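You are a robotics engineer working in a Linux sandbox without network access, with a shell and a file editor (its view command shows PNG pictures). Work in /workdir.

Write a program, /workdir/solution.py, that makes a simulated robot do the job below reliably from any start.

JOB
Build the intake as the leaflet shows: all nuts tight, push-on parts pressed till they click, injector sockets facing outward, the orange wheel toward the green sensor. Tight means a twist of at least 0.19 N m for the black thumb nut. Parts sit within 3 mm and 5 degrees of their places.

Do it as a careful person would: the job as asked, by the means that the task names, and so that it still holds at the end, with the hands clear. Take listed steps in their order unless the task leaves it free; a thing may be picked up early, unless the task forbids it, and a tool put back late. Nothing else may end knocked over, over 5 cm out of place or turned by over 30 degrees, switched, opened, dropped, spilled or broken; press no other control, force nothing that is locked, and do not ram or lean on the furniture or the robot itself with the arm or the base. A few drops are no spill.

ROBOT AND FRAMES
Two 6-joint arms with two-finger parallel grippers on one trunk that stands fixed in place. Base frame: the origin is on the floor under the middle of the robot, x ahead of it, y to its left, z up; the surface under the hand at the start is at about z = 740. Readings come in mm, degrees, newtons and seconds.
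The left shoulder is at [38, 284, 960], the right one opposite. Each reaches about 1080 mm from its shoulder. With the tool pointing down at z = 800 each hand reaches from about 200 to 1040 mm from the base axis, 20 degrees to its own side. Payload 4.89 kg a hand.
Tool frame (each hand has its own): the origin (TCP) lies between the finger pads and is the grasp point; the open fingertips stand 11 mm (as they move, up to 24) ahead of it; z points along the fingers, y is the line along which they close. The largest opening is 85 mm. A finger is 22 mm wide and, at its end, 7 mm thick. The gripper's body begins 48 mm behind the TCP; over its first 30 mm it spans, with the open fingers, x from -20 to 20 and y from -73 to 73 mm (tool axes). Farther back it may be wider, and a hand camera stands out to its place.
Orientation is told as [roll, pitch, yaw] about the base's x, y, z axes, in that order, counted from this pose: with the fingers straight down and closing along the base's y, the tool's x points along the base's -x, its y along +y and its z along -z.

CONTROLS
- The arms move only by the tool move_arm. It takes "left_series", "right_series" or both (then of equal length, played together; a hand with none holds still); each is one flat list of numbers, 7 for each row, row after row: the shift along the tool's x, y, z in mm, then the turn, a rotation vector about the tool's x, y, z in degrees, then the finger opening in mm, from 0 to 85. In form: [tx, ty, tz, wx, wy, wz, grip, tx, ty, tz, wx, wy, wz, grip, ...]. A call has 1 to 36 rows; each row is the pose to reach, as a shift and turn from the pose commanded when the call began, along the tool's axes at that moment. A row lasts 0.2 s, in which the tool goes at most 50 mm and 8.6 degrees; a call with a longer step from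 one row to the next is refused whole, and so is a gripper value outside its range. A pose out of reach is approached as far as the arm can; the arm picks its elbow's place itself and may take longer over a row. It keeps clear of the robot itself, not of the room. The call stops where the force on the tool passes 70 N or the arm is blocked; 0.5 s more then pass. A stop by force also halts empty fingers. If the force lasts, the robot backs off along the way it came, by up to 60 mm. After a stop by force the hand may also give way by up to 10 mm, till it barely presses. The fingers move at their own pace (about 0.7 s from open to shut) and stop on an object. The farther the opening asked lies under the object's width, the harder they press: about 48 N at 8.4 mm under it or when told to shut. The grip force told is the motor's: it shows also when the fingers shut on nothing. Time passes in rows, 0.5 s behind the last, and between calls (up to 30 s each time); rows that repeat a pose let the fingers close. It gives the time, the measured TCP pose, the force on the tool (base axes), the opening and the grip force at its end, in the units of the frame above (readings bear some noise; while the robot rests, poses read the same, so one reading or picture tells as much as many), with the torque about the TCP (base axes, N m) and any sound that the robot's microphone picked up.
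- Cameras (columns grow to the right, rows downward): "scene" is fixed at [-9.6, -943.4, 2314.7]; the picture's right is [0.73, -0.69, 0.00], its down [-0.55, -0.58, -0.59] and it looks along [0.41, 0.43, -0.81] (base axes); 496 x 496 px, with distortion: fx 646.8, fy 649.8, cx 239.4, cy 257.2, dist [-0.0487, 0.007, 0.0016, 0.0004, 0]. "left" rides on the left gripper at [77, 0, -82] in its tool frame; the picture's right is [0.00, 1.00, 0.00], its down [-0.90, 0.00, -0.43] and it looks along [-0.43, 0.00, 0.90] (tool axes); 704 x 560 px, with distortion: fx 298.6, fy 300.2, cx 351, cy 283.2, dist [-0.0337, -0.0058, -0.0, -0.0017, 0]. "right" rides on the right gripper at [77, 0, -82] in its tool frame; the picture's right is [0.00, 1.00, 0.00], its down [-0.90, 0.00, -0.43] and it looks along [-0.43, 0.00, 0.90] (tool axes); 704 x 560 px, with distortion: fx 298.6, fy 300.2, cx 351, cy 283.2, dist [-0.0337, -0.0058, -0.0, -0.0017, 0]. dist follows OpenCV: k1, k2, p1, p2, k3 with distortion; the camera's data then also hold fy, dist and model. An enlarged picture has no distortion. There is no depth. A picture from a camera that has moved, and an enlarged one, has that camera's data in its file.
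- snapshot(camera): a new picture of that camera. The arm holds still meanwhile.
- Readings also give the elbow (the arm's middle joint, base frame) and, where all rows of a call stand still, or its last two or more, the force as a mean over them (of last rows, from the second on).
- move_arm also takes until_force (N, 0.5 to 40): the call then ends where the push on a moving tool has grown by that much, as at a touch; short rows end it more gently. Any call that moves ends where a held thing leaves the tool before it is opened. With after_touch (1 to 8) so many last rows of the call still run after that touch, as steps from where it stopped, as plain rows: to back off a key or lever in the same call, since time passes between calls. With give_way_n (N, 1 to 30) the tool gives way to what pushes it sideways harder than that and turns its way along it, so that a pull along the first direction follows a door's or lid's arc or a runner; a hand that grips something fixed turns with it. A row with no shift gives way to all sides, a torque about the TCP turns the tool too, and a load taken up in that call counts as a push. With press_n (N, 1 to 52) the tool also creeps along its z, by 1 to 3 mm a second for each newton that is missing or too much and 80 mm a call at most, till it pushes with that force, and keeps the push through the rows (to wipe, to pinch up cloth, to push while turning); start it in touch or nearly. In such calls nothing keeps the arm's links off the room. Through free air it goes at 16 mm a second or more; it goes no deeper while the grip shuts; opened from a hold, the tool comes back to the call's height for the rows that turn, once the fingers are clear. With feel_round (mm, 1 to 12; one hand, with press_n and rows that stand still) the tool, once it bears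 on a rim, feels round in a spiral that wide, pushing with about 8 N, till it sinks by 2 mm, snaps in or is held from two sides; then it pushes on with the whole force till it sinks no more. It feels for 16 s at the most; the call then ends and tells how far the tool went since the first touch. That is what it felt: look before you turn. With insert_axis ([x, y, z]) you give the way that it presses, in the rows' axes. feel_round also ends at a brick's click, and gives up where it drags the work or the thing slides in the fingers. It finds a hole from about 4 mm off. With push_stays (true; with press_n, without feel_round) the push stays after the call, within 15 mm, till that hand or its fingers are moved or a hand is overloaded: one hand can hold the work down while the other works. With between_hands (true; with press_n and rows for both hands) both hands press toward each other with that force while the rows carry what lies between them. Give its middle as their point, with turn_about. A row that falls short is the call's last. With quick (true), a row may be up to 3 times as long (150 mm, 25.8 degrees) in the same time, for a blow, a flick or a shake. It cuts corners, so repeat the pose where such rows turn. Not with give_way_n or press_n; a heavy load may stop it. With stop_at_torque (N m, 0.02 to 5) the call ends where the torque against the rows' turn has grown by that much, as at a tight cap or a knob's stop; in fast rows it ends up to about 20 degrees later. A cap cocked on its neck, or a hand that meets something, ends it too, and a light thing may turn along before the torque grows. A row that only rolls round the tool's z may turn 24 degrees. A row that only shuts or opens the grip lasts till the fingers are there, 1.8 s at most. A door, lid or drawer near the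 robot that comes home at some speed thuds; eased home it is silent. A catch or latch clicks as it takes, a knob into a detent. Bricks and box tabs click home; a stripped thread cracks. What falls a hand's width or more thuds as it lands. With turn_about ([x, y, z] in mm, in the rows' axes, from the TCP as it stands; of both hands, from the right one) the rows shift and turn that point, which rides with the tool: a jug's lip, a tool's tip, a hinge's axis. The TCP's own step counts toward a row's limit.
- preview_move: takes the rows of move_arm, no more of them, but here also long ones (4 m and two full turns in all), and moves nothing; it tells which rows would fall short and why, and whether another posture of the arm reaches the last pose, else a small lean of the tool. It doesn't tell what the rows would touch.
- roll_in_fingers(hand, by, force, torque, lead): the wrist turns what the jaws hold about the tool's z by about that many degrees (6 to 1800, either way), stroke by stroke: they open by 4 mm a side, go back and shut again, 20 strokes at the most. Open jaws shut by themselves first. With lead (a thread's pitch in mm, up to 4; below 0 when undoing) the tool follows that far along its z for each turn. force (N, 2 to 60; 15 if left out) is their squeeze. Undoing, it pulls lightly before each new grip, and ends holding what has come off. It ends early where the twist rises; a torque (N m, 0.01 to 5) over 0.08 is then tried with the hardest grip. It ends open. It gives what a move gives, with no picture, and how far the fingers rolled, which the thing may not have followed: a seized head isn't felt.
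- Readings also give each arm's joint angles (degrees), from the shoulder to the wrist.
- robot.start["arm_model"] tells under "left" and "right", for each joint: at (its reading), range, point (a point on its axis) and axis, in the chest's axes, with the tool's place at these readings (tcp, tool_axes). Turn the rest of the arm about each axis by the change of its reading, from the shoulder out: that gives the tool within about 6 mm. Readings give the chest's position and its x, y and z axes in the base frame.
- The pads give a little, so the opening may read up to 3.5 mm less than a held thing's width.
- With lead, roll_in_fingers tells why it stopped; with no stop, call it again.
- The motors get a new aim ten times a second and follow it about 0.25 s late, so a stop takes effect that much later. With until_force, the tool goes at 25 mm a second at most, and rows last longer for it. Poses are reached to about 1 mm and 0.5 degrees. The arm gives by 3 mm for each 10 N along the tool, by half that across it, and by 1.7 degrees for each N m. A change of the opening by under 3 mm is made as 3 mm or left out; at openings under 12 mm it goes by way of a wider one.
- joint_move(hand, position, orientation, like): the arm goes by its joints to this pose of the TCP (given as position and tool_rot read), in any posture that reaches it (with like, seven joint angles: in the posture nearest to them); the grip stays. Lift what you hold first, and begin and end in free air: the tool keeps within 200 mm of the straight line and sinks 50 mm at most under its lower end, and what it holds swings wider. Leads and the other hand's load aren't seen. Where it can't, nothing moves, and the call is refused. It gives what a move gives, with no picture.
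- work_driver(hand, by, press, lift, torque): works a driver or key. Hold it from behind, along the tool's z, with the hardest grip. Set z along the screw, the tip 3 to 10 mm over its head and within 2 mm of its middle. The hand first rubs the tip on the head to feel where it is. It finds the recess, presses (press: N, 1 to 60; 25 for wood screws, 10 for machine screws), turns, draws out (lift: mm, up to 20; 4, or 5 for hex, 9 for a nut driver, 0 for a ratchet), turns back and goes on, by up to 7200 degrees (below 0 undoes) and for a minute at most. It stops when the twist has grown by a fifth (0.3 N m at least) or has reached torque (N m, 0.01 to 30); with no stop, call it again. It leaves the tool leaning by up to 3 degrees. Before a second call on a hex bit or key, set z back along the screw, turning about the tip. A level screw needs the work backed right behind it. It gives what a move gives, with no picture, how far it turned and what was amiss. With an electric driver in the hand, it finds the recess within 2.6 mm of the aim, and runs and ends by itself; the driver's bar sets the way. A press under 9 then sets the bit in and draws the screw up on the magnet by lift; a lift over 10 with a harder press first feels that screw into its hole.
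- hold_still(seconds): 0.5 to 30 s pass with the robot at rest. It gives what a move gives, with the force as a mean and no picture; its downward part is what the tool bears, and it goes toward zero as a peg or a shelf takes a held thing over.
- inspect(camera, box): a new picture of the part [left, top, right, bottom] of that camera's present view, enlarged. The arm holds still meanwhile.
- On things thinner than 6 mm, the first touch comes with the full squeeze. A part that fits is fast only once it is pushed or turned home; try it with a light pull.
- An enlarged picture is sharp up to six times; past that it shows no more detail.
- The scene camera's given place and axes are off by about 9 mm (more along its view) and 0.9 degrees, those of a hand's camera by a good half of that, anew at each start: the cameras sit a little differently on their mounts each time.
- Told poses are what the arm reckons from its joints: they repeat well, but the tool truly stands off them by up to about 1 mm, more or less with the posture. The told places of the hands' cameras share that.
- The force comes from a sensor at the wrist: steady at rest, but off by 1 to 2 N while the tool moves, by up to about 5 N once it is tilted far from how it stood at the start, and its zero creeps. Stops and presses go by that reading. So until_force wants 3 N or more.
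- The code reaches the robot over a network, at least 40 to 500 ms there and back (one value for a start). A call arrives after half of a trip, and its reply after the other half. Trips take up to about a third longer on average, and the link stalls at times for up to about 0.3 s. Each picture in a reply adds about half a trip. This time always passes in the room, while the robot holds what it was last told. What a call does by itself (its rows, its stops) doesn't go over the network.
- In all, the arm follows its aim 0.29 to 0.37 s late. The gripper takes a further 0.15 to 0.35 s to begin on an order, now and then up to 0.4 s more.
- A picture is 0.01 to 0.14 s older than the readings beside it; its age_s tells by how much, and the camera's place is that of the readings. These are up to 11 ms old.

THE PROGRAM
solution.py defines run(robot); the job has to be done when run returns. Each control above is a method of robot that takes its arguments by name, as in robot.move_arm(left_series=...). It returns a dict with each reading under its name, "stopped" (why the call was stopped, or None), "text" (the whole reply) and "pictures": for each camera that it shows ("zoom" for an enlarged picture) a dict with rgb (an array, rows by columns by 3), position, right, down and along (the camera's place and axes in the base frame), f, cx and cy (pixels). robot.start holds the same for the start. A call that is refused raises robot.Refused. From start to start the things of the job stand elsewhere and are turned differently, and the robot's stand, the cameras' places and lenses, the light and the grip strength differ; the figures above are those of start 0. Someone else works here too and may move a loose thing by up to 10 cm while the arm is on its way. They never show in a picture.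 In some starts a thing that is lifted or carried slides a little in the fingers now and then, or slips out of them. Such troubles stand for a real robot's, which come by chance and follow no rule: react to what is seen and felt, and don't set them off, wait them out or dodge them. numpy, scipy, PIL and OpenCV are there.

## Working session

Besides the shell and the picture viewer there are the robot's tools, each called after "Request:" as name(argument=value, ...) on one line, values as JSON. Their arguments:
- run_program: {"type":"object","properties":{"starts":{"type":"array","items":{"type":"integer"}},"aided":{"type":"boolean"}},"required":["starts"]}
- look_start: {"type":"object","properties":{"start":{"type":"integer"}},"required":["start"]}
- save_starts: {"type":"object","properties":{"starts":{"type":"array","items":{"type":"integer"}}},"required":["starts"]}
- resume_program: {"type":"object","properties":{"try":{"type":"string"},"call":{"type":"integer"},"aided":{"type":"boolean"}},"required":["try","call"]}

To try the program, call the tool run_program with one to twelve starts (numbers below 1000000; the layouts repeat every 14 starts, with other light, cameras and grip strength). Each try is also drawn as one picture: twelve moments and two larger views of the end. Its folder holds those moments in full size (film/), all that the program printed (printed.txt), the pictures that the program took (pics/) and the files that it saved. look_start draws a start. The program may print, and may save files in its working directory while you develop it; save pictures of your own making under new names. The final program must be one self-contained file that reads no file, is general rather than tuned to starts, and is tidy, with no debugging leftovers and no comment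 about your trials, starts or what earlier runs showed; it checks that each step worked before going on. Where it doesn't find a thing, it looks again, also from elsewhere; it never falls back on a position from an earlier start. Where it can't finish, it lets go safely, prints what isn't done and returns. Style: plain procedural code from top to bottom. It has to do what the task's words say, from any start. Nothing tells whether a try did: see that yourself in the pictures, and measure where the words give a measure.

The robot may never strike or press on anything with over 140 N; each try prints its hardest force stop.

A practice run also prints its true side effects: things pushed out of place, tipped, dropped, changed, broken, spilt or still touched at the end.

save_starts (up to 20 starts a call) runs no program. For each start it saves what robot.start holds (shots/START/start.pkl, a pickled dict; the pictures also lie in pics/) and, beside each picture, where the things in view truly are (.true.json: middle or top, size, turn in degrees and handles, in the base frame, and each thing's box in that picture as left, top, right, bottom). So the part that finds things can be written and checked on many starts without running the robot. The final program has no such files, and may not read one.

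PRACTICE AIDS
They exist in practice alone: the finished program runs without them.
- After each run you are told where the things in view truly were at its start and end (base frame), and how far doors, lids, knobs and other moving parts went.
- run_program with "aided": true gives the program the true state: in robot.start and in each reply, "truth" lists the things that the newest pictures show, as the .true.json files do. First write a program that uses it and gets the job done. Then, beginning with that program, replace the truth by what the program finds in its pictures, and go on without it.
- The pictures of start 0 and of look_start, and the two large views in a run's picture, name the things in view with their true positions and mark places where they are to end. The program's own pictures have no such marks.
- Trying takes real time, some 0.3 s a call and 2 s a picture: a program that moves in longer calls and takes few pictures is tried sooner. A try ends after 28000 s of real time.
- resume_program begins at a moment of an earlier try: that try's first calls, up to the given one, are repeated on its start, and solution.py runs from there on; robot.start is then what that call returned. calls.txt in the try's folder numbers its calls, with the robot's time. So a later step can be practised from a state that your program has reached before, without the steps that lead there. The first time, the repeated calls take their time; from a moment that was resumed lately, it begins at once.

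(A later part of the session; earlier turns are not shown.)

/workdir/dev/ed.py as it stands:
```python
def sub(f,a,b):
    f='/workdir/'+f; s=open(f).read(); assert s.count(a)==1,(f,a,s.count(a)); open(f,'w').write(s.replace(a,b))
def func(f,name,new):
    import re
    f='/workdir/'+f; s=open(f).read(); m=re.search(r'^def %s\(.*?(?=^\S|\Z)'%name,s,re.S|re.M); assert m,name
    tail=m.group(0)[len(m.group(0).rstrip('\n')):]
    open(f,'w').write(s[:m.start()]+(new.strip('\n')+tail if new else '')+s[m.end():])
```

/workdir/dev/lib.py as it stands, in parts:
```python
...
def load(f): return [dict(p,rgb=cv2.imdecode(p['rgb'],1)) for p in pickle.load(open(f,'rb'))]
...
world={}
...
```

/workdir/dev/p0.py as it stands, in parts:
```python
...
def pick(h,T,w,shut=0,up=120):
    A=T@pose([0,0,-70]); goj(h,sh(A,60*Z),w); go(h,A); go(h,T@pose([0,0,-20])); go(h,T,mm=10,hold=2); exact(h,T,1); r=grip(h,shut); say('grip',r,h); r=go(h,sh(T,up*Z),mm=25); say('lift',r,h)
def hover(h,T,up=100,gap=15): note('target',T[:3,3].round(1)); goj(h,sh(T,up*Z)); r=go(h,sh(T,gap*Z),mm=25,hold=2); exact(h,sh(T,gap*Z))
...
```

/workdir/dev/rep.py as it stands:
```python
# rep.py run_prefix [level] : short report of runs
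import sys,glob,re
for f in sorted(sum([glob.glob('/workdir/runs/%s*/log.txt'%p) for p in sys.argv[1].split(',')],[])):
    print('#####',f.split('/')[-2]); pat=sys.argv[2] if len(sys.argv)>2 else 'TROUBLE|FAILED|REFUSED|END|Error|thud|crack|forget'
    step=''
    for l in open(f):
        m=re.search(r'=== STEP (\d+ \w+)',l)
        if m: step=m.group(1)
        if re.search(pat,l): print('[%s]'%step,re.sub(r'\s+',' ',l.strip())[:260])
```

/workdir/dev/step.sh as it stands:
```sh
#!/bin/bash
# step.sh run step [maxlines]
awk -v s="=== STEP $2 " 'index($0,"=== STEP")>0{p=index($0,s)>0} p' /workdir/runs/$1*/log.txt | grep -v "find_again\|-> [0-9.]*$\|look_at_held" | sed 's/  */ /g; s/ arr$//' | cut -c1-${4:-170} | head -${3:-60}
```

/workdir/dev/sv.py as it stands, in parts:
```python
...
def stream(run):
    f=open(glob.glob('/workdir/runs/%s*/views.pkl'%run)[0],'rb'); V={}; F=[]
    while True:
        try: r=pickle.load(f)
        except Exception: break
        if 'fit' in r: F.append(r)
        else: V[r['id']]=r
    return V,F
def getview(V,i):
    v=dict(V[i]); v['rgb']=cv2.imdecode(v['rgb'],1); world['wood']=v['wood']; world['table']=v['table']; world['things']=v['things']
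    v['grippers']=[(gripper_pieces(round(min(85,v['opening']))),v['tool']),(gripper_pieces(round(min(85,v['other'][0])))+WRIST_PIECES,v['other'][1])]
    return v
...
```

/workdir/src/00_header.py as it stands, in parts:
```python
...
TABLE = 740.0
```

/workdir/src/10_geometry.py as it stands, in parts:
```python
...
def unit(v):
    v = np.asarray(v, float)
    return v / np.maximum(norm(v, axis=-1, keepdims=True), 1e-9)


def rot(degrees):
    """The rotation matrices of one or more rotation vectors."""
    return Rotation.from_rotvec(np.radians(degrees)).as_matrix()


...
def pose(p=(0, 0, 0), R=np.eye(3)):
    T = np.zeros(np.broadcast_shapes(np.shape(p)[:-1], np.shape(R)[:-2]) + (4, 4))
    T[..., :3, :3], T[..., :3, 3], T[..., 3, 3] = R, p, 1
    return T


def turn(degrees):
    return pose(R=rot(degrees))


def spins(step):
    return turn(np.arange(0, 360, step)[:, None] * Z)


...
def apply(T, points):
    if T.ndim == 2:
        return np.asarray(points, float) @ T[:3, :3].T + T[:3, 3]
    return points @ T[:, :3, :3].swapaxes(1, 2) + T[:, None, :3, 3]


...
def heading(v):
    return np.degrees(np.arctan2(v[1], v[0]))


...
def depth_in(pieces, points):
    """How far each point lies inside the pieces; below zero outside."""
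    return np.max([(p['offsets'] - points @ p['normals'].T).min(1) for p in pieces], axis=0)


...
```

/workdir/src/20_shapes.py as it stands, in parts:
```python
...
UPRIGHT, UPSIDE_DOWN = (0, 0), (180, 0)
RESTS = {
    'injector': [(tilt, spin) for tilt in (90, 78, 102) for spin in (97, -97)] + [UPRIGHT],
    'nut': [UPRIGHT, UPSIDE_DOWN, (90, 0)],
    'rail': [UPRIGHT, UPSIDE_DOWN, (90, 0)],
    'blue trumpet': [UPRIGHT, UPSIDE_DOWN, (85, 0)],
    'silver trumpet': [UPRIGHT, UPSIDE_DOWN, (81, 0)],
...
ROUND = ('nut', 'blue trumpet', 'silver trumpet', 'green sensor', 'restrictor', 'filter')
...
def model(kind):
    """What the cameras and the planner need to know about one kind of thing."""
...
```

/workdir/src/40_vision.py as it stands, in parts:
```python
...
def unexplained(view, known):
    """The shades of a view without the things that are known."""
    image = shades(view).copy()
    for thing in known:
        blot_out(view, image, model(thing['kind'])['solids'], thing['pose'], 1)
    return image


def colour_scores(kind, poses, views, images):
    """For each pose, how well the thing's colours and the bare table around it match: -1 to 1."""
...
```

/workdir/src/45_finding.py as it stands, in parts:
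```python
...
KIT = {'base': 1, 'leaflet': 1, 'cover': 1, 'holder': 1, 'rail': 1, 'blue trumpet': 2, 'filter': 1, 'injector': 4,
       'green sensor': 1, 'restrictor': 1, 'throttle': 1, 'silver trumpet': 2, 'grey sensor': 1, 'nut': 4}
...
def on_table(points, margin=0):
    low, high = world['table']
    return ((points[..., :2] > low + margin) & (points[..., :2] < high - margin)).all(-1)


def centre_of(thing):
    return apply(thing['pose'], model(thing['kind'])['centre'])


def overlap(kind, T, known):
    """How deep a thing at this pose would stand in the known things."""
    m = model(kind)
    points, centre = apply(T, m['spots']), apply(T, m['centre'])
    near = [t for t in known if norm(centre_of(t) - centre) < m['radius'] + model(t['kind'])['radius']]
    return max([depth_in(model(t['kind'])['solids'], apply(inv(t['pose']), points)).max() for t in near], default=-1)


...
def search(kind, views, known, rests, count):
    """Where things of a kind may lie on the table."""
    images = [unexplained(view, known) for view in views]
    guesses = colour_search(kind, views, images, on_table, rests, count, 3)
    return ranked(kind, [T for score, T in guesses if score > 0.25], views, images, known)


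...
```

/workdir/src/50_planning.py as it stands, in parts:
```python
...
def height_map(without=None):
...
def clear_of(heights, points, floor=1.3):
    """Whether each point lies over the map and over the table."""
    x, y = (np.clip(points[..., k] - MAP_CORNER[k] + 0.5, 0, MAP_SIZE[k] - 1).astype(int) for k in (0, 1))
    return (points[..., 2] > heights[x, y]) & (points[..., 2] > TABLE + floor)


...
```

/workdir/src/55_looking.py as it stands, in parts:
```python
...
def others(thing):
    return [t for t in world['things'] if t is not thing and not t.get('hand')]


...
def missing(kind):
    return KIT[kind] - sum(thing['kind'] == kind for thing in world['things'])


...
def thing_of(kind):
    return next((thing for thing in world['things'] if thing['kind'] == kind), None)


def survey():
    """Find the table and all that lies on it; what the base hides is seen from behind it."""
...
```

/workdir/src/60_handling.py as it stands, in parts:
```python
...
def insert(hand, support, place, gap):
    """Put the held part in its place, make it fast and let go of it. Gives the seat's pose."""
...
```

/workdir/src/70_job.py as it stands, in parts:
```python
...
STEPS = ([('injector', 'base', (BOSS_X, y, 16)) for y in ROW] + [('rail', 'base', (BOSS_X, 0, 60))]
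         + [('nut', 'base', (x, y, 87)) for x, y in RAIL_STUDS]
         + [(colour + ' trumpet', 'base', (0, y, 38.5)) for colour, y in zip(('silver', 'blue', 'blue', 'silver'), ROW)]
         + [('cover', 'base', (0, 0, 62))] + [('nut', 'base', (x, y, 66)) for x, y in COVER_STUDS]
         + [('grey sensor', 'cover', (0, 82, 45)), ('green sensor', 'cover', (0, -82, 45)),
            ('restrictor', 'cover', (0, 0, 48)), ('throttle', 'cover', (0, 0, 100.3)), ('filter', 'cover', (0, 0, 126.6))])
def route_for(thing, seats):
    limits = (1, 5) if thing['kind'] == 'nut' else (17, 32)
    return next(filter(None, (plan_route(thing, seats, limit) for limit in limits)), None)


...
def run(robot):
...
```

View /workdir/v/b.png

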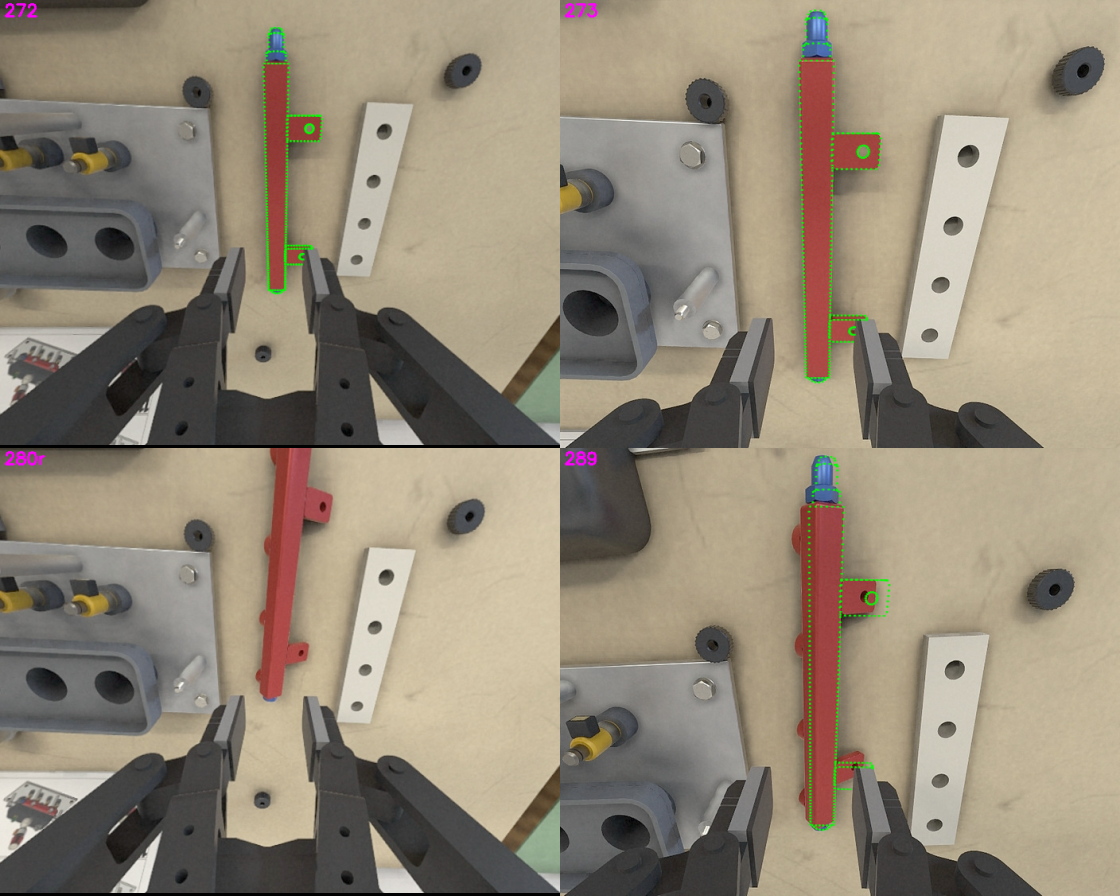

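View /workdir/v/c.png

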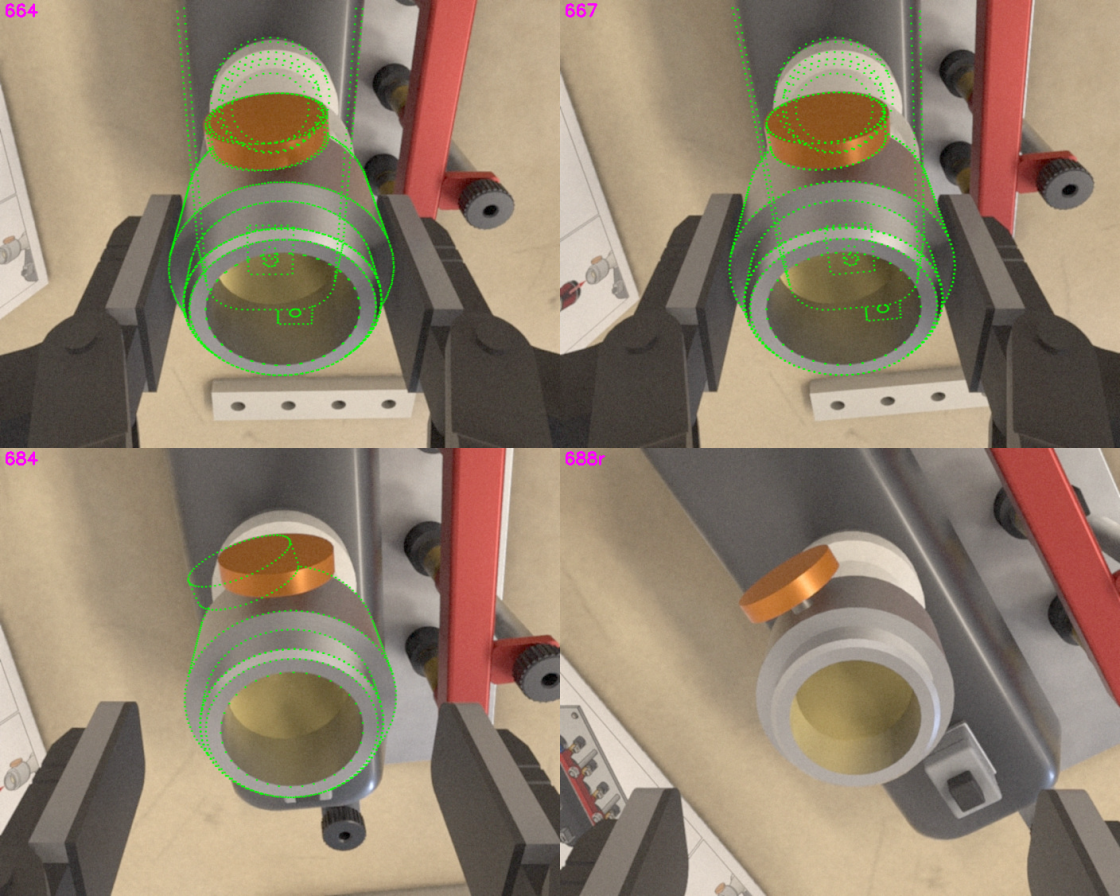

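View /workdir/v/a.png

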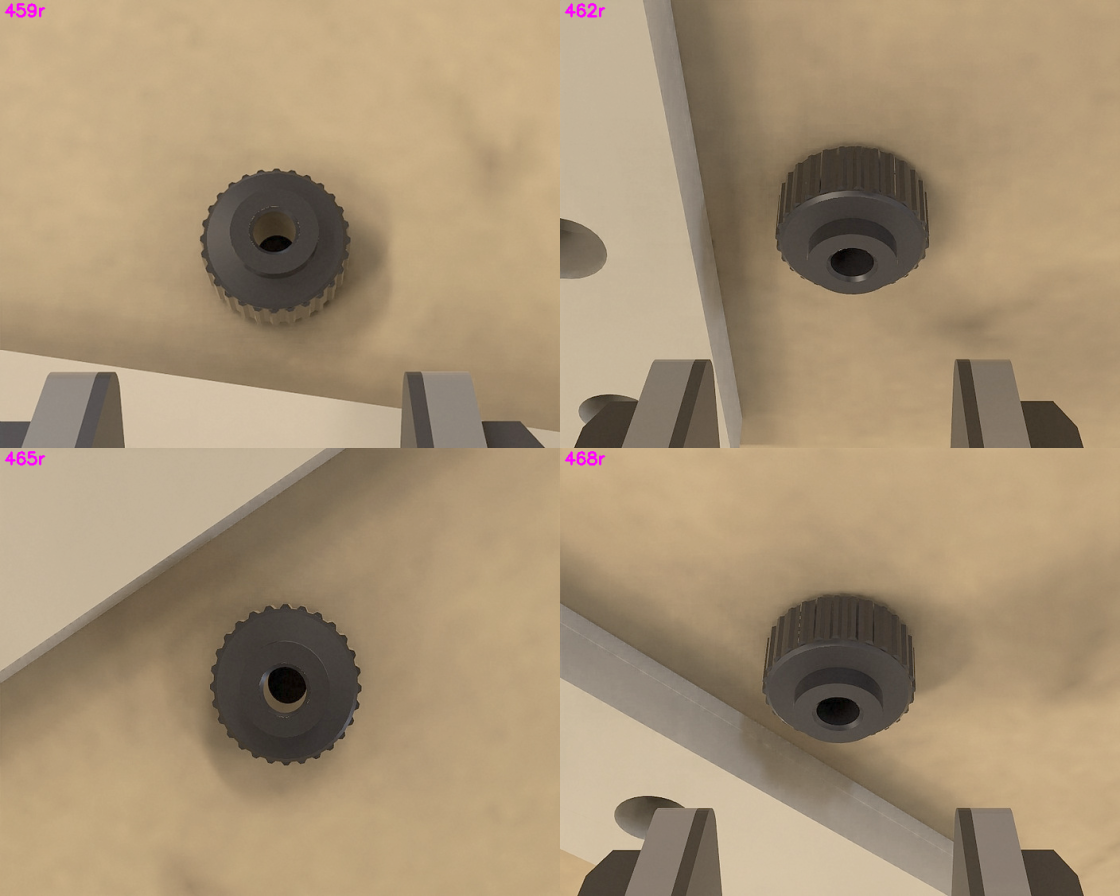

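```bash
cd /workdir && dev/step.sh 017_start16 12 400 220 | grep -v "search\|fit " | head -90
```

```text
 394 1084.1 === STEP 12 nut cpu 121
 394 1084.1 route_for nut[728. 204. 748.]
 394 1084.1 -> leg[right w23 (6, 4, 0) last=True cost11.3]
 394 1084.1 route_for nut[827. 259. 748.]
 394 1084.1 -> leg[left w23 (6, 4, 0) last=False cost4.0]
 395 1104.9 examine nut[728. 204. 748.] (right) [727.5 202.7 767.7]l4
 398 1109.1 route_for nut[731. 206. 748.]
 398 1109.1 -> leg[right w23 (6, 4, 0) last=True cost11.4]
 399 1121.0 grasp right nut[731. 206. 748.] [730.3 205.3 767.7]l4 23.20
 401 1125.5 grip 0 -> 22.8 force 58.8
 402 1127.2 insert right base[ 873. -170. 787.] [-16. 168. 66.]l180 6
 402 1127.2 line_up right base[ 873. -170. 787.] [-16. 168. 66.]l180 True
 405 1131.6 start_thread right [890.7 -3. 833.9]l4
 406 1134.0 . [ 0.3 0.2 12. ] F [ 0.2 -0.4 0.8] M [0.08, 0.03, 0.03] w 22.8
 407 1135.5 . [ 0.3 -0.2 5.3] F [ 0.1 -0.2 1.6] M [-0.05, -0.1, 0.04] w 22.8
 408 1138.7 . [ 0.2 -0.6 4.9] F [12.8 5. 3.8] M [0.03, -0.14, 0.07] w 22.8
 409 1140.1 . [ 0.2 -0.5 4.9] F [12. 4.5 1.2] M [0.03, 0.0, 0.08] w 22.8
 410 1141.4 . [ 0.2 -0.5 4.8] F [23. 10.7 -0.1] M [0.2, -0.21, 0.1] w 22.8
 410 1141.4 -> True
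 410 1141.4 tighten right
 413 1181.3 REPLY roll_in_fingers {'stopped': 'the arm has no room for the strokes', 'fingers rolled': 74.0, 'strokes': 6}
 413 1181.3 . [0.2 0.3 5. ] F [17.3 8.9 0.6] M [0.17, -0.19, 0.06] w 23.1
 414 1183.3 TROUBLE the right arm did not get through: None
 414 1183.3 === STEP 12 nut cpu 149
 414 1183.3 route_for nut[892. -2. 819.]
 414 1183.3 -> leg[right w23 (6, 4, 0) last=True cost11.5]
 414 1183.3 route_for nut[827. 259. 748.]
 415 1209.0 examine nut[892. -2. 819.] (right) [889.8 -3.2 839. ]l7
 420 1219.0 forget nut[935. 23. 752.]
 420 1219.0 TROUBLE the nut is gone
 420 1219.0 === STEP 12 nut cpu 174
 420 1219.0 route_for nut[827. 259. 748.]
 420 1219.0 -> leg[left w23 (6, 4, 0) last=False cost3.8]
 421 1230.8 examine nut[827. 259. 748.] (left) [827.2 258.7 767.7]l0
 426 1244.0 route_for nut[830. 262. 748.]
 426 1244.0 -> leg[left w23 (6, 4, 0) last=False cost3.8]
 427 1256.2 grasp left nut[830. 262. 748.] [829.7 261.5 767.7]l0 23.20
 429 1260.7 grip 0 -> 0.0 force 46.3
 430 1263.2 grip 35.2 -> 34.6 force 0.1
 431 1264.8 TROUBLE the fingers missed the nut
 431 1264.8 === STEP 12 nut cpu 193
 431 1264.8 route_for nut[830. 262. 748.]
 431 1264.8 -> leg[left w23 (6, 4, 0) last=False cost3.8]
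 431 1264.8 examine nut[830. 262. 748.] (left) [829.7 261.5 767.7]l0
 436 1279.5 route_for nut[754. 222. 748.]
 436 1279.5 -> leg[left w23 (6, 4, 0) last=False cost3.6]
 437 1293.8 grasp left nut[754. 222. 748.] [754.3 221.7 767.7]l0 23.20
 439 1298.4 grip 0 -> 22.8 force 58.1
 440 1300.1 put_down left [660. 165. 740.]l180 6
 448 1313.5 route_for nut[660. 165. 748.]
 448 1313.5 -> leg[right w23 (6, 4, 0) last=True cost10.9]
 448 1313.5 examine nut[660. 165. 748.] (right) [658.8 163.8 767.7]l4
 453 1333.9 route_for nut[659. 166. 748.]
 453 1333.9 -> leg[right w23 (6, 4, 0) last=True cost10.9]
 454 1346.2 grasp right nut[659. 166. 748.] [658.4 164.6 767.7]l4 23.20
 456 1350.8 grip 0 -> 22.8 force 58.7
 457 1352.5 insert right base[ 873. -170. 787.] [-16. 168. 66.]l180 6
 457 1352.5 line_up right base[ 873. -170. 787.] [-16. 168. 66.]l180 True
 460 1357.3 start_thread right [890.5 -3.2 834.3]l4
 461 1359.7 . [ 0.3 -0.9 19.6] F [-3.8 -5.3 12.9] M [0.08, -0.03, 0.03] w 22.8
 462 1361.0 . [ 0.3 -0.8 19.6] F [-0.9 -1.5 3.1] M [0.19, -0.05, 0.03] w 22.8
 463 1363.7 . [-0.5 -1.6 19.6] F [ 1.7 -1. 4.3] M [0.08, -0.08, 0.04] w 22.8
 464 1365.9 . [-2.2 -1. 24.3] F [-0.4 -0.7 0.2] M [0.14, -0.06, 0.03] w 22.8
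 464 1365.9 -> False
 465 1368.0 line_up right base[ 873. -170. 787.] [-16. 168. 66.]l180 False
 468 1371.9 start_thread right [890.5 -3.2 834.4]l4
 469 1374.2 . [ 1.4 0.7 19.7] F [ 3.4 2.2 12.4] M [0.22, -0.13, 0.0] w 22.8
 470 1375.5 . [ 0.6 0.3 19.4] F [-0.4 -0.3 2.1] M [0.12, -0.1, 0.03] w 22.8
 471 1378.2 . [-1.2 -1.3 19.9] F [0.5 0.9 4. ] M [0.13, -0.08, 0.03] w 22.8
 472 1379.5 . [-2.5 -1.9 24.4] F [-0.5 -0.9 0.2] M [0.16, -0.07, 0.01] w 22.8
 472 1379.5 -> False
 473 1381.6 line_up right base[ 873. -170. 787.] [-16. 168. 66.]l180 False
 476 1384.4 start_thread right [889.5 -4. 834.9]l4
 477 1386.7 . [ 0.8 0.9 19.1] F [ 2.1 1.7 10.6] M [0.12, -0.19, 0.03] w 22.8
 478 1388.0 . [ 0.1 0.3 19. ] F [-0.1 -0.3 1.2] M [0.09, -0.04, 0.04] w 22.8
 479 1390.7 . [-1.5 -1.5 19. ] F [ 1.3 -0.7 4.4] M [0.11, -0.11, 0.04] w 22.8
 480 1393.0 . [-2.9 -1.5 24. ] F [-0.3 -0.2 0.1] M [0.08, -0.04, 0.02] w 22.8
 480 1393.0 -> False
 481 1395.1 line_up right base[ 873. -170. 787.] [-16. 168. 66.]l180 False
 484 1399.0 start_thread right [891.7 -2.6 834.8]l4
 485 1401.3 . [ 1.1 -0.1 19. ] F [-3.7 -4.7 12.2] M [0.02, -0.01, 0.02] w 22.8
 486 1402.5 . [ 1.1 0. 19. ] F [-0.7 -0.4 1.7] M [0.07, -0.08, 0.02] w 22.8
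 487 1405.1 . [-0.3 -0.4 19.2] F [ 0.2 -1.1 3.4] M [0.13, -0.09, 0.05] w 22.8
 488 1406.4 . [-1.9 -0.3 23. ] F [-0.5 -0.6 0.1] M [0.12, -0.05, 0.03] w 22.8
 488 1406.4 -> False
 489 1408.5 line_up right base[ 873. -170. 787.] [-16. 168. 66.]l180 False
 492 1411.2 start_thread right [889.8 -2.2 834.9]l4
 493 1413.5 . [ 1.4 0.4 19.1] F [ 4.8 -0.9 11.2] M [0.13, -0.16, 0.04] w 22.8
 494 1414.9 . [ 1. 0.4 19.2] F [-0.4 -0.9 0.7] M [0.15, -0.06, 0.03] w 22.8
 495 1417.4 . [-1.3 -0.4 19.2] F [0.7 0.4 3.2] M [0.18, -0.09, 0.05] w 22.8
```

```bash
cd /workdir
cat dev/lib.py | head -40; cat > /tmp/r.py <<'E'
exec(open('/workdir/dev/lib.py').read())
from scipy.spatial import ConvexHull
for kind in RESTS.keys()|{'cover'}:
    m=model(kind); P=m['corners']; rng=np.random.default_rng(0)
    q=rng.uniform(P.min(0),P.max(0),(60000,3)); com=q[depth_in(m['solids'],q)>0].mean(0)
    if kind in ROUND: com[:2]=0
    # descend potential from random directions
    D=unit(rng.normal(size=(600,3)))
    h=lambda D:((P[ConvexHull(P).vertices]-com)@D.T).max(0)
    Pv=P[ConvexHull(P).vertices]-com
    for it in range(400):
        E_=unit(D+rng.normal(size=D.shape)*(0.04 if it<300 else .005)); b=(Pv@E_.T).max(0)<(Pv@D.T).max(0); D[b]=E_[b]
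    # down direction d in part frame: rest = turn(tilt Y) turn(spin Z); d = R^T(-Z)
    tilt=np.degrees(np.arccos(-D[:,2])); spin=-np.degrees(np.arctan2(D[:,1],D[:,0]))
    out={}
    for t,s,d in zip(tilt,spin,D):
        k=(round(t/4)*4, 0 if kind in ROUND or t<3 or t>177 else round(s/12)*12); out.setdefault(k,[]).append((t,s,(Pv@d).max()))
    print(kind,com.round(1)); print('   ',' '.join('(%.0f,%.0f)h%.1f:%d'%(*np.median(v,0),len(v)) for k,v in sorted(out.items(),key=lambda kv:-len(kv[1])) if len(v)>3))
E
python /tmp/r.py
```

```text
import glob,pickle,time,sys
for f in sorted(glob.glob('/workdir/src/*.py')): exec(compile(open(f).read(),f,'exec'))
np.set_printoptions(precision=2,suppress=True,linewidth=170)
REF={**pickle.load(open('/workdir/data/ref_a.pkl','rb')),**pickle.load(open('/workdir/data/ref_b.pkl','rb'))}
def load(f): return [dict(p,rgb=cv2.imdecode(p['rgb'],1)) for p in pickle.load(open(f,'rb'))]
def sheet(ims,n,f='/workdir/v/a.png'):
    h=max(i.shape[0] for i in ims); w=max(i.shape[1] for i in ims)
    ims=[np.pad(i,((0,h-i.shape[0]),(0,w-i.shape[1]),(0,0))) for i in ims]; ims+=[ims[0]*0]*(-len(ims)%n)
    cv2.imwrite(f,np.vstack([np.hstack(ims[k:k+n]) for k in range(0,len(ims),n)]))
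def bright(rgb,g=.7): return np.ascontiguousarray((255*(rgb[...,::-1]/255.)**g).astype('u1'))
def draw(im,view,m,T,col=(0,255,0),known=(),r=12):
    e=visible_edges(m,T,view,known)
    for u,v in project(view,apply(T,e[:,0])): cv2.circle(im,(int(u*16),int(v*16)),r,col,-1,cv2.LINE_AA,4)
import json
world={}
MOUNTS=pickle.load(open('/workdir/data/mounts.pkl','rb'))
NAMES={'red fuel rail':'rail','carbon plenum cover':'cover','short silver trumpet':'silver trumpet','long blue trumpet':'blue trumpet','fuel injector':'injector','black thumb nut':'nut','grey pressure sensor':'grey sensor','green temperature sensor':'green sensor'}
def truth(n):
    out=[]
    for c in ('scene','left','right'):
        for t in json.load(open(f'/workdir/shots/{n}/pics/000_{c}.true.json'))['things']:
            if not any(norm(np.subtract(t['centre'],o['centre']))<2 for o in out): out.append(t)
    return out
def survey_views(n,tags=('survey',),low=False):
    V=[]
    for p in load(f'/workdir/data/s{n}.pkl'):
        if p['tag'] in tags and (low or p['position'][2]>1050):
            h=p['hand']; v=make_view(p,dict(mount=MOUNTS[n,h])); v['grippers']=[(gripper_pieces(85),v['tool'])]; V.append(v)
    return V
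PAL=np.array([(120,190,230),(60,100,130),(0,0,0),(90,80,80),(170,160,160),(255,255,255),(0,0,255),(30,0,110),(255,60,0),(0,160,0),(0,255,255),(0,130,255),(0,150,150),(120,200,120),(90,80,80),(255,0,255)],'u1')
def overlay(v,known,scale=1):
    im=bright(v['rgb'],.8)
    if scale!=1: im=cv2.resize(im,None,fx=scale,fy=scale,interpolation=cv2.INTER_CUBIC); v=dict(v,f=v['f']*scale,centre=(v['centre']+.5)*scale-.5,rgb=im)
    for t in known: draw(im,v,model(t['kind']),t['pose'],known=[k for k in known if k is not t],r=10)
    return im
def crop(v,P,rad,px=280):
    c=project(v,np.array(P,float)); r=rad*v['f']/((P-v['camera'][:3,3])@v['camera'][:3,2]); s=px/2/r
    M=np.array([[s,0,px/2-s*c[0]],[0,s,px/2-s*c[1]]]); w=dict(v,rgb=cv2.warpAffine(v['rgb'],M,(px,px),flags=cv2.INTER_CUBIC),f=v['f']*s,centre=M@np.r_[v['centre'],1]); w.pop('tone',0)
    w['shades']=cv2.warpAffine(shades(v),M,(px,px),flags=cv2.INTER_NEAREST); return w
restrictor [ 0.   0.  27.9]
    (92,5)h24.0:474 (0,37)h27.9:82 (180,24)h34.2:44
blue trumpet [ 0.   0.  28.4]
    (85,5)h22.7:458 (180,23)h25.6:89 (0,36)h28.4:53
nut [0.  0.  8.6]
    (180,15)h6.4:170 (90,15)h11.6:132 (0,28)h8.6:102 (90,-10)h11.6:100 (44,5)h11.2:96
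rail [-1.7 -3.3 17.3]
    (180,-0)h9.7:172 (0,11)h17.3:75 (90,-0)h11.3:72 (90,0)h11.3:49 (35,180)h18.4:46 (35,-180)h18.3:41 (33,180)h18.4:12 (33,-180)h18.5:10 (49,-0)h19.5:5 (133,-0)h14.8:5 (137,-0)h14.8:5 (108,0)h13.7:4 (143,-0)h14.5:4 (157,-0)h13.4:4 (127,0)h14.8:4 (124,0)h14.7:4 (28,-0)h20.3:4
injector [-1.9 -0.  25.6]
    (90,-97)h8.3:113 (90,97)h8.2:104 (90,97)h8.2:76 (90,-97)h8.3:72 (63,180)h14.8:34 (63,-180)h14.8:33 (90,5)h10.4:11 (135,180)h20.0:11 (90,-75)h9.0:10 (135,-180)h20.0:9 (90,-88)h8.6:8 (90,61)h9.4:8 (90,5)h10.4:8 (90,46)h9.8:8 (90,60)h9.4:7 (90,-89)h8.6:7 (90,49)h9.7:6 (90,70)h9.1:5 (90,76)h8.9:5 (90,88)h8.5:5 (90,-15)h10.3:5 (90,-56)h9.6:4 (90,86)h8.6:4 (90,-44)h9.9:4 (90,-71)h9.1:4 (90,-62)h9.4:4 (90,-26)h10.2:4
throttle [ 0.1 -1.3 16.7]
    (0,4)h16.7:149 (180,20)h19.5:107 (90,157)h23.8:38 (90,23)h23.7:33 (90,23)h23.7:27 (118,150)h25.4:25 (118,30)h25.3:20 (90,157)h23.8:19 (118,25)h25.3:14 (90,-55)h25.2:11 (90,-75)h25.5:8 (90,165)h24.0:8 (90,90)h32.9:7 (90,5)h24.0:7 (118,155)h25.5:7 (90,-85)h25.5:6 (118,-125)h26.9:6 (90,-75)h25.5:6 (90,90)h32.9:5 (90,-105)h25.5:5 (90,-45)h25.1:5 (118,-75)h27.0:5 (90,15)h23.8:4 (90,-120)h25.4:4 (90,15)h23.8:4 (90,-25)h24.7:4 (90,-95)h25.5:4
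green sensor [ 0.   0.  12.1]
    (94,5)h9.2:490 (0,30)h12.1:70 (180,28)h13.9:40
cover [ 0.   0.4 20.5]
    (0,-1)h20.6:201 (180,-9)h37.5:121 (105,0)h37.4:85 (105,-180)h37.4:45 (132,-0)h38.9:44 (105,180)h37.4:32 (132,180)h39.0:23 (132,-180)h39.0:18 (106,-0)h37.7:4
filter [ 0.   0.  25.8]
    (98,5)h26.8:446 (0,36)h25.8:85 (180,23)h28.3:69
silver trumpet [ 0.   0.  19.4]
    (81,5)h22.4:378 (180,25)h16.7:139 (0,36)h19.4:83
grey sensor [ 0.  -0.   9.4]
    (0,2)h9.4:127 (90,-0)h10.0:83 (90,-0)h10.0:63 (90,-180)h10.0:46 (90,180)h10.0:40 (90,180)h10.0:32 (90,-90)h14.0:23 (90,-180)h10.0:23 (180,6)h15.6:23 (132,90)h14.8:19 (132,90)h14.8:17 (90,90)h14.0:14 (132,-90)h14.9:14 (90,-90)h14.0:13 (90,90)h14.0:13 (132,-90)h14.9:12 (90,90)h14.0:11 (90,-90)h14.0:11 (90,-90)h14.0:10 (90,90)h14.0:5
```

```bash
cd /workdir && cat > dev/cover.py <<'E'
# planner coverage: cover.py n_per_case [kind ...]
exec(open('/workdir/dev/lib.py').read())
STEP={'injector':3,'rail':4,'nut':12,'silver trumpet':7,'blue trumpet':8,'cover':11,'grey sensor':14,'green sensor':15,'restrictor':16,'throttle':17,'filter':18}
def load_ck(run,i):
    c=pickle.load(open('/workdir/runs/%s/ck%d.pkl'%(run,i),'rb')); world.clear(); world.update({'bad spots':[],'last seen':{}},**{k:c[k] for k in('things','table','wood','hands')})
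def seats_of(i):
    kind,carrier,at=STEPS[i]; return thing_of(carrier)['pose']@pose(at)@spins(15 if kind in ROUND else 180 if kind=='grey sensor' else 360)
def follow(thing,seats):
    out=''
    for _ in range(5):
        leg=route_for(thing,seats)
        if not leg: return out+'X'
        out+=leg['hand']['name'][0]+'H'*('second' in leg)
        if leg['last']: return out
        thing['pose']=leg['goal']
    return out+'?'
if __name__=='__main__':
  rng=np.random.default_rng(1); runs=['017_start%d'%s for s in (22,26,28,37,24,21,27)]
  for kind in sys.argv[2:] or STEP:
    for r,rest in zip(RESTS.get(kind,[UPRIGHT]),model(kind)['rests']):
        res=[]; t0=time.process_time()
        for k in range(int(sys.argv[1])):
            i=STEP[kind]+(k%2)*(kind=='nut'); load_ck(runs[k%len(runs)],i)
            thing=[t for t in world['things'] if t['kind']==kind and t['loose']][0]; c=centre_of(thing)*[1,1,0]+TABLE*Z
            while 1:
                T=pose(c+np.r_[rng.uniform(-100,100,2),0],rot(rng.uniform(0,360)*Z))@rest
                if overlap(kind,T,others(thing))<0 and on_table(T[:3,3],30) and clear_of(height_map(thing),apply(T,model(kind)['skin'])+Z,0).all(): break
            thing['pose']=T; s=follow(thing,seats_of(i)); res.append(s+(str(T[:2,3].round()) if 'X' in s else ''))
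        print(kind,r,' '.join(res),'%.1fs'%((time.process_time()-t0)/len(res)),flush=True)
E
cat > /tmp/e.py <<'E'
import sys; sys.path.insert(0,'dev')
from ed import *
S='src/20_shapes.py'
sub(S,"for spin in (97, -97)] + [UPRIGHT],","for spin in (97, -97)] + [(63, 180), UPRIGHT],")
sub(S,"'rail': [UPRIGHT, UPSIDE_DOWN, (90, 0)],","'rail': [UPRIGHT, UPSIDE_DOWN, (90, 0), (35, 180)],")
E
python /tmp/e.py; (python dev/cover.py 7 injector rail nut cover 'grey sensor' > /tmp/c1 2>&1 & python dev/cover.py 7 'silver trumpet' 'blue trumpet' 'green sensor' restrictor throttle filter > /tmp/c2 2>&1; wait); cat /tmp/c1 /tmp/c2
```

```text
Traceback (most recent call last):
  File "/workdir/dev/cover.py", line 24, in <module>
    thing=[t for t in world['things'] if t['kind']==kind and t['loose']][0]; c=centre_of(thing)*[1,1,0]+TABLE*Z
          ~~~~~~~~~~~~~~~~~~~~~~~~~~~~~~~~~~~~~~~~~~~~~~~~~~~~~~~~~~~~~~^^^
IndexError: list index out of range
silver trumpet (0, 0) r r r r r r r 0.3s
silver trumpet (180, 0) rll X[ 926. -292.] rll rrr X[ 979. -218.] rrr rrr 1.7s
silver trumpet (81, 0) ll rl rr rr rr rr rr 0.7s
blue trumpet (0, 0) r r r r r r rr 0.3s
blue trumpet (180, 0) X[ 903. -262.] rrr X[ 891. -161.] X[ 860. -251.] rrr rrr rrr 1.4s
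blue trumpet (85, 0) rll rrr rll rr rr rr rr 1.5s
green sensor (93, 0) rrr rr rlr rr rlr X[ 560. -356.] rr 1.4s
green sensor (0, 0) r r r r r r r 0.2s
green sensor (180, 0) X[ 665. -441.] rll rlr rrr rrr rrr rlr 2.0s
restrictor (91, 0) rr rr rr rl rr rr rr 0.8s
restrictor (0, 0) r r r r r r r 0.2s
restrictor (180, 0) rrr rrr rrr rrl rrr rrr rrr 2.7s
Traceback (most recent call last):
  File "/workdir/dev/cover.py", line 24, in <module>
    thing=[t for t in world['things'] if t['kind']==kind and t['loose']][0]; c=centre_of(thing)*[1,1,0]+TABLE*Z
          ~~~~~~~~~~~~~~~~~~~~~~~~~~~~~~~~~~~~~~~~~~~~~~~~~~~~~~~~~~~~~~^^^
IndexError: list index out of range
```

```bash
cd /workdir && sed -i "s/runs=\['017_start%d'%s for s in (22,26,28,37,24,21,27)\]/runs=['017_start%d'%s for s in (22,26,28,37,24,21,27)]; STEP['injector']=2/" dev/cover.py && python - <<'E'
import pickle
for s in (22,26,28,37,24,21,27,15,16,25):
    c=pickle.load(open('/workdir/runs/017_start%d/ck0.pkl'%s,'rb')); ks=[t['kind'] for t in c['things']]
    print(s,len(ks),[k for k,n in {'base': 1, 'leaflet': 1, 'cover': 1, 'holder': 1, 'rail': 1, 'blue trumpet': 2, 'filter': 1, 'injector': 4,'green sensor': 1, 'restrictor': 1, 'throttle': 1, 'silver trumpet': 2, 'grey sensor': 1, 'nut': 4}.items() if ks.count(k)!=n], c['table'].ravel())
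E
python dev/rep.py 017 'check_doubtful|look_for|forget' | cut -c1-120 | awk '!/17 throttle/ || ++n<5' | head -70
```

```text
22 22 [] [ 450. -770. 1150.  525.]
26 22 [] [ 450. -715. 1135.  580.]
28 22 [] [ 500.   -819.03 1195.    475.  ]
37 22 [] [ 550. -620. 1240.  675.]
24 22 [] [ 550. -670. 1240.  625.]
21 22 [] [ 500. -715. 1195.  575.]
27 22 [] [ 550. -720. 1235.  575.]
15 22 [] [ 500. -820. 1200.  480.]
16 22 [] [ 600. -815. 1295.  475.]
25 21 ['silver trumpet'] [ 350. -615. 1040.  675.]
##### 017_start15
[13 nut] 458 1656.8 forget nut[ 793. -338. 815.]
[13 nut] 458 1656.8 look_for nut
[13 nut] 515 1804.7 look_for nut
[13 nut] 571 1949.4 forget nut[ 724. -826. 752.]
[13 nut] 571 1949.4 look_for nut
[13 nut] 627 2095.8 look_for nut
[13 nut] 679 2226.9 look_for nut
[13 nut] 735 2369.6 forget nut[ 722. -825. 752.]
[13 nut] 735 2369.6 look_for nut
##### 017_start16
[] 32 71.1 check_doubtful grey sensor n11
[] 35 104.8 forget grey sensor[783. -39. 750.]
[] 35 104.8 look_for grey sensor
[12 nut] 420 1219.0 forget nut[935. 23. 752.]
[15 green] 954 2434.5 forget green sensor[697. -79. 806.]
[15 green] 955 2437.0 look_for green sensor
[15 green] 969 2471.0 forget green sensor[756. 12. 832.]
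[15 green] 970 2473.6 look_for green sensor
[15 green] 983 2509.7 forget green sensor[679. 126. 781.]
[15 green] 984 2512.2 look_for green sensor
##### 017_start21
[] 34 83.0 check_doubtful green sensor n11
[10 silver] 395 1138.5 forget silver trumpet[ 751. -265. 840.]
[10 silver] 396 1141.1 look_for silver trumpet
[15 green] 574 1790.1 forget green sensor[ 560. -221. 792.]
[15 green] 575 1792.7 look_for green sensor
[17 throttle] 688 1998.6 forget throttle[808. -74. 921.]
[17 throttle] 688 1998.6 look_for throttle
[17 throttle] 699 2034.4 forget throttle[842. -34. 768.]
[17 throttle] 699 2034.4 look_for throttle
##### 017_start22
[14 grey] 465 1443.5 forget grey sensor[ 512. -250. 777.]
[14 grey] 466 1445.8 look_for grey sensor
[15 green] 502 1500.5 forget green sensor[ 603. -498. 822.]
[15 green] 503 1502.8 look_for green sensor
##### 017_start24
[4 rail] 200 436.1 forget rail[700. 248. 779.]
[4 rail] 201 438.5 look_for rail
[12 nut] 384 1054.8 forget nut[823. 333. 800.]
[12 nut] 394 1073.3 forget nut[888. 294. 801.]
[12 nut] 395 1075.7 look_for nut
[16 restrictor] 616 1667.2 forget restrictor[ 766. -247. 789.]
[16 restrictor] 617 1669.5 look_for restrictor
##### 017_start25
[] 34 83.7 check_doubtful silver trumpet n11
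[] 34 83.7 look_for silver trumpet
[1 injector] 137 358.9 forget injector[651. 352. 808.]
[3 injector] 231 565.7 look_for injector
[4 rail] 284 677.5 forget rail[579. 280. 766.]
[4 rail] 284 677.5 look_for rail
[10 silver] 451 1308.4 look_for silver trumpet
[15 green] 646 2038.2 forget throttle[ 412. -220. 768.]
##### 017_start26
##### 017_start27
##### 017_start28
##### 017_start37
[1 injector] 85 210.3 forget injector[574. 294. 748.]
[3 injector] 165 361.1 look_for injector
[15 green] 527 1603.4 forget throttle[ 648. -272. 758.]
```

```bash
cd /workdir && sed -i "s/runs=\['017_start%d'%s for s in (22,26,28,37,24,21,27)\]/runs=['017_start%d'%s for s in (22,26,28,15,24,21,27)]/" dev/cover.py; grep "search silver\|check_doubtful\|look_for" runs/017_start25/log.txt | cut -c1-200 | head -16; python dev/sv.py 017_start25 29k 31k 34k 22k; (python dev/cover.py 7 injector rail nut > /tmp/c1 2>&1 & python dev/cover.py 7 cover 'grey sensor' throttle filter > /tmp/c2 2>&1; wait); cat /tmp/c1 /tmp/c2
```

```text
  34   83.7   search silver trumpet [29, 31, 34] 8 1.10@786,-359/0 -0.28@843,-113/0 -0.30@837,23/0 -0.31@836,33/0 -0.34@835,65/0
  34   83.7   search silver trumpet [29, 31, 34] 5 -0.17@838,-124/79 -0.20@834,39/78 -0.27@833,98/80 -0.27@832,131/81 -0.30@834,33/80
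  34   83.7   check_doubtful silver trumpet n11
  34   83.7    search silver trumpet [29, 31, 34] 5 -0.17@838,-124/79 -0.20@834,39/78 -0.27@833,98/80 -0.27@832,131/81 -0.30@834,33/80
  34   83.7   look_for silver trumpet
  52  152.6    search silver trumpet [48, 50, 52] 5 0.63@878,-265/80 0.63@748,-71/82 0.48@854,-250/81 0.08@855,-246/82 -0.07@859,-246/82
  63  184.9    search silver trumpet [59, 61, 63] 5 0.75@856,-256/81 0.42@868,-254/81 0.04@856,-245/81 -0.33@843,-109/81 -0.44@846,-53/81
  75  216.8    search silver trumpet [71, 73, 75] 5 -0.16@828,134/81 -0.19@832,135/80 -0.34@840,132/80 -0.34@843,-243/79 -0.34@841,-82/81
  87  246.8    search silver trumpet [83, 85, 87] 5 0.57@830,-248/82 0.46@887,-260/80 0.06@848,-246/81 -0.33@834,-177/80 -0.33@832,-168/80
 231  565.7  look_for injector
 284  677.5  look_for rail
 389 1188.4    search silver trumpet [389] 6 1.45@786,-360/0 1.40@786,-360/0 0.70@794,-355/81 0.68@788,-360/81 0.65@794,-360/180
 451 1308.4  look_for silver trumpet
 471 1354.0   search silver trumpet [467, 469, 471] 5 0.80@743,-65/82 0.72@869,-265/80 0.59@897,-271/82 0.28@859,-248/82 -0.04@858,-247/80
 475 1368.1    search silver trumpet [475] 6 1.50@744,-63/0 0.80@748,-62/81 0.73@745,-66/82 0.60@740,-65/81 0.57@750,-64/180
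 707 2157.7  look_for throttle
injector (90, 97) lH lH lH rH lH rlH llH 0.7s
injector (90, -97) lH lH lH rH lH lH X[948. -27.] 0.2s
injector (78, 97) lH lH lH llH lH llH llH 0.5s
injector (78, -97) lH lH llH rH llH lH rrH 0.4s
injector (102, 97) lH lH X[618. -83.] rH lH lH rH 0.3s
injector (102, -97) lH lH lH rH llH lH rH 0.2s
injector (63, 180) l l X[ 626. -184.] r X[865. 205.] X[877.  -7.] X[968.  10.] 0.9s
injector (0, 0) l r r r l l X[985. -10.] 0.2s
rail (0, 0) l l r r l l r 0.1s
rail (180, 0) X[693. 118.] X[678. 196.] X[725.  58.] X[859.  87.] X[665. 237.] X[767. 391.] X[681. -61.] 0.2s
rail (90, 0) X[538. 146.] X[830. 233.] X[816.  88.] X[736.  82.] X[676. 266.] X[661. 511.] X[683. -83.] 0.1s
rail (35, 180) X[585. 147.] X[665. 161.] X[629. 139.] X[807. 127.] X[598. 239.] X[643. 435.] X[ 683. -171.] 0.2s
nut (0, 0) l r l lr l r l 0.5s
nut (180, 0) X[770. 102.] X[841.  66.] X[874. 254.] X[836. 246.] X[939. 285.] X[623. 142.] X[832. 369.] 0.2s
nut (90, 0) ll rrr ll lr ll lr lll 1.9s
cover (0, 0) r r r r r r r 0.3s
grey sensor (90, 0) rr rr rr rrr rl rrr rrl 1.0s
grey sensor (90, 90) rr rr rrr rrr rl rrr X[ 917. -243.] 1.1s
grey sensor (0, 0) r r r r r r r 0.1s
throttle (0, 0) r r r r r r r 0.2s
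throttle (180, 0) rrr rrr rrr rrr rrr rrr rrr 2.4s
throttle (90, 25) rrr rr rrr rr rr rrr rr 1.3s
throttle (90, 155) rr rr rr rr rr rr rrr 0.8s
throttle (90, -45) rr rrr rr rr rr rr rr 0.8s
throttle (90, -135) rr rr X[ 870. -313.] rr rr rr rr 0.4s
filter (0, 0) r r r r r r r 0.2s
filter (180, 0) rrr rrr rrr rrr X[1010. -347.] rrr X[ 934. -416.] 2.0s
filter (98, 0) rr rr rrr rr rrr X[1023. -347.] rr 1.3s
```

View /workdir/v/a.png

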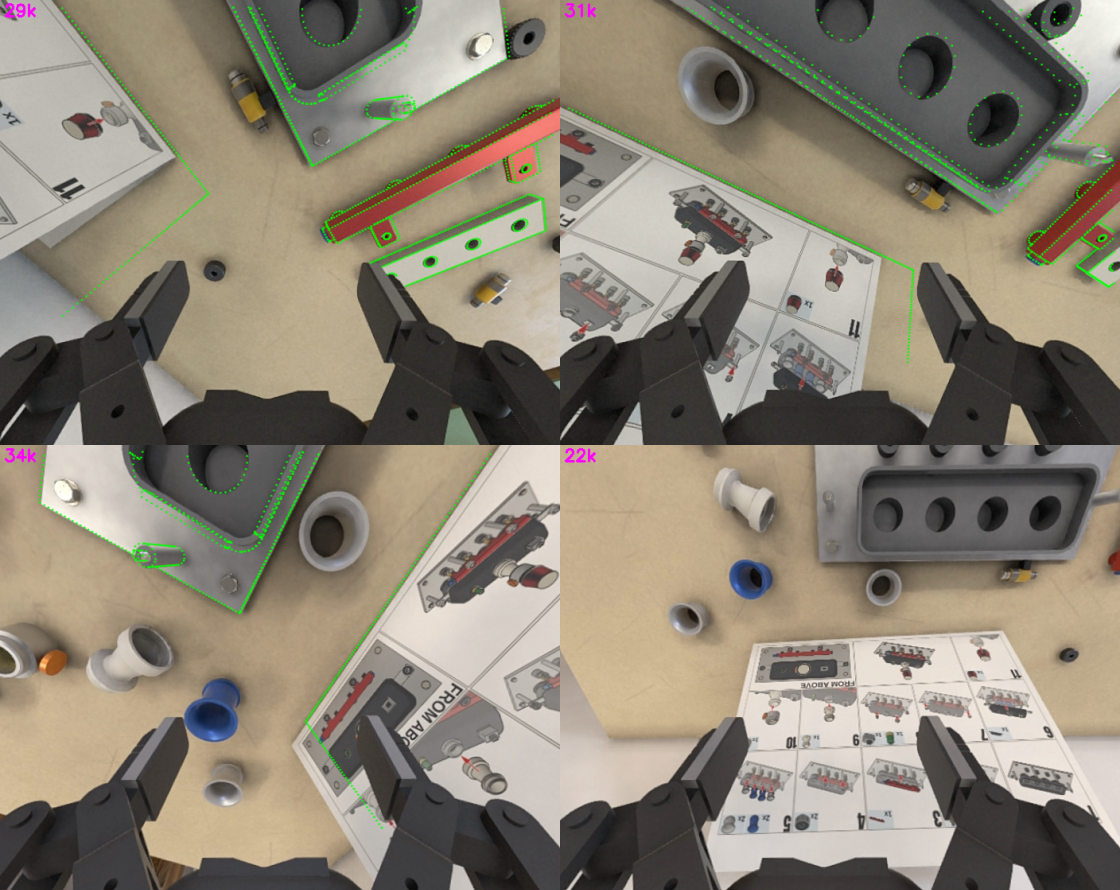

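```bash
cd /workdir && cat > dev/t_survey.py <<'E'
# t_survey.py run... : replays the survey on recorded views; prints weakest merits
exec(open('/workdir/dev/sv.py').read().split("if __name__")[0])
_s=search
def run_one(run,show=False):
    global overview,views_of,check_doubtful,look_for,search
    V,F=stream(run); ids=[i for i in sorted(V) if V[i]['stack']==['survey']]; vs=[getview(V,i) for i in ids]
    world.update({'things':[],'last seen':{}}); overview=lambda: vs[:8]; views_of=lambda *a: vs[8:]; check_doubtful=look_for=lambda *a: None
    merits={}
    def search(kind,*a):
        r=_s(kind,*a); merits.update({id(T):(mm[0],colour_scores(kind,T[None],a[0],[unexplained(v,a[1]) for v in a[0]])[0]) for mm in r for T in [mm[1]]}); keep.append(r); return r
    keep=[]; t0=time.process_time(); survey()
    low=sorted((merits[id(t['pose'])],t['kind']) for t in world['things'] if id(t['pose']) in merits)[:5]
    l=thing_of('leaflet')
    print(run[4:],'missing',[k for k in KIT if missing(k)],' '.join('%s %.2f/%.2f'%(k,*q) for q,k in low),'| leaflet',(l['pose']-thing_of('base')['pose'])[:2,3].round() if l else None,'%.0f'%heading(l['pose'][:3,0]),'%.0fs'%(time.process_time()-t0),flush=True)
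    return vs
if __name__=='__main__':
    for r in sys.argv[1:]: run_one(r)
E
A="017_start15 017_start16 017_start21 017_start22 017_start24 017_start25 017_start26 017_start27"; B="017_start28 017_start37 016_start23 016_start32 015_start17 015_start18 015_start19 015_start20"; echo "$A" > /tmp/A; echo "$B" > /tmp/B
(python dev/t_survey.py $A > /tmp/c1 2>&1 & python dev/t_survey.py $B > /tmp/c2 2>&1; wait); cat /tmp/c1 /tmp/c2
```

```text
Still running in the background as job /tmp/bash_jobs.1000/20fb64e6d05a (pid 4711).
```

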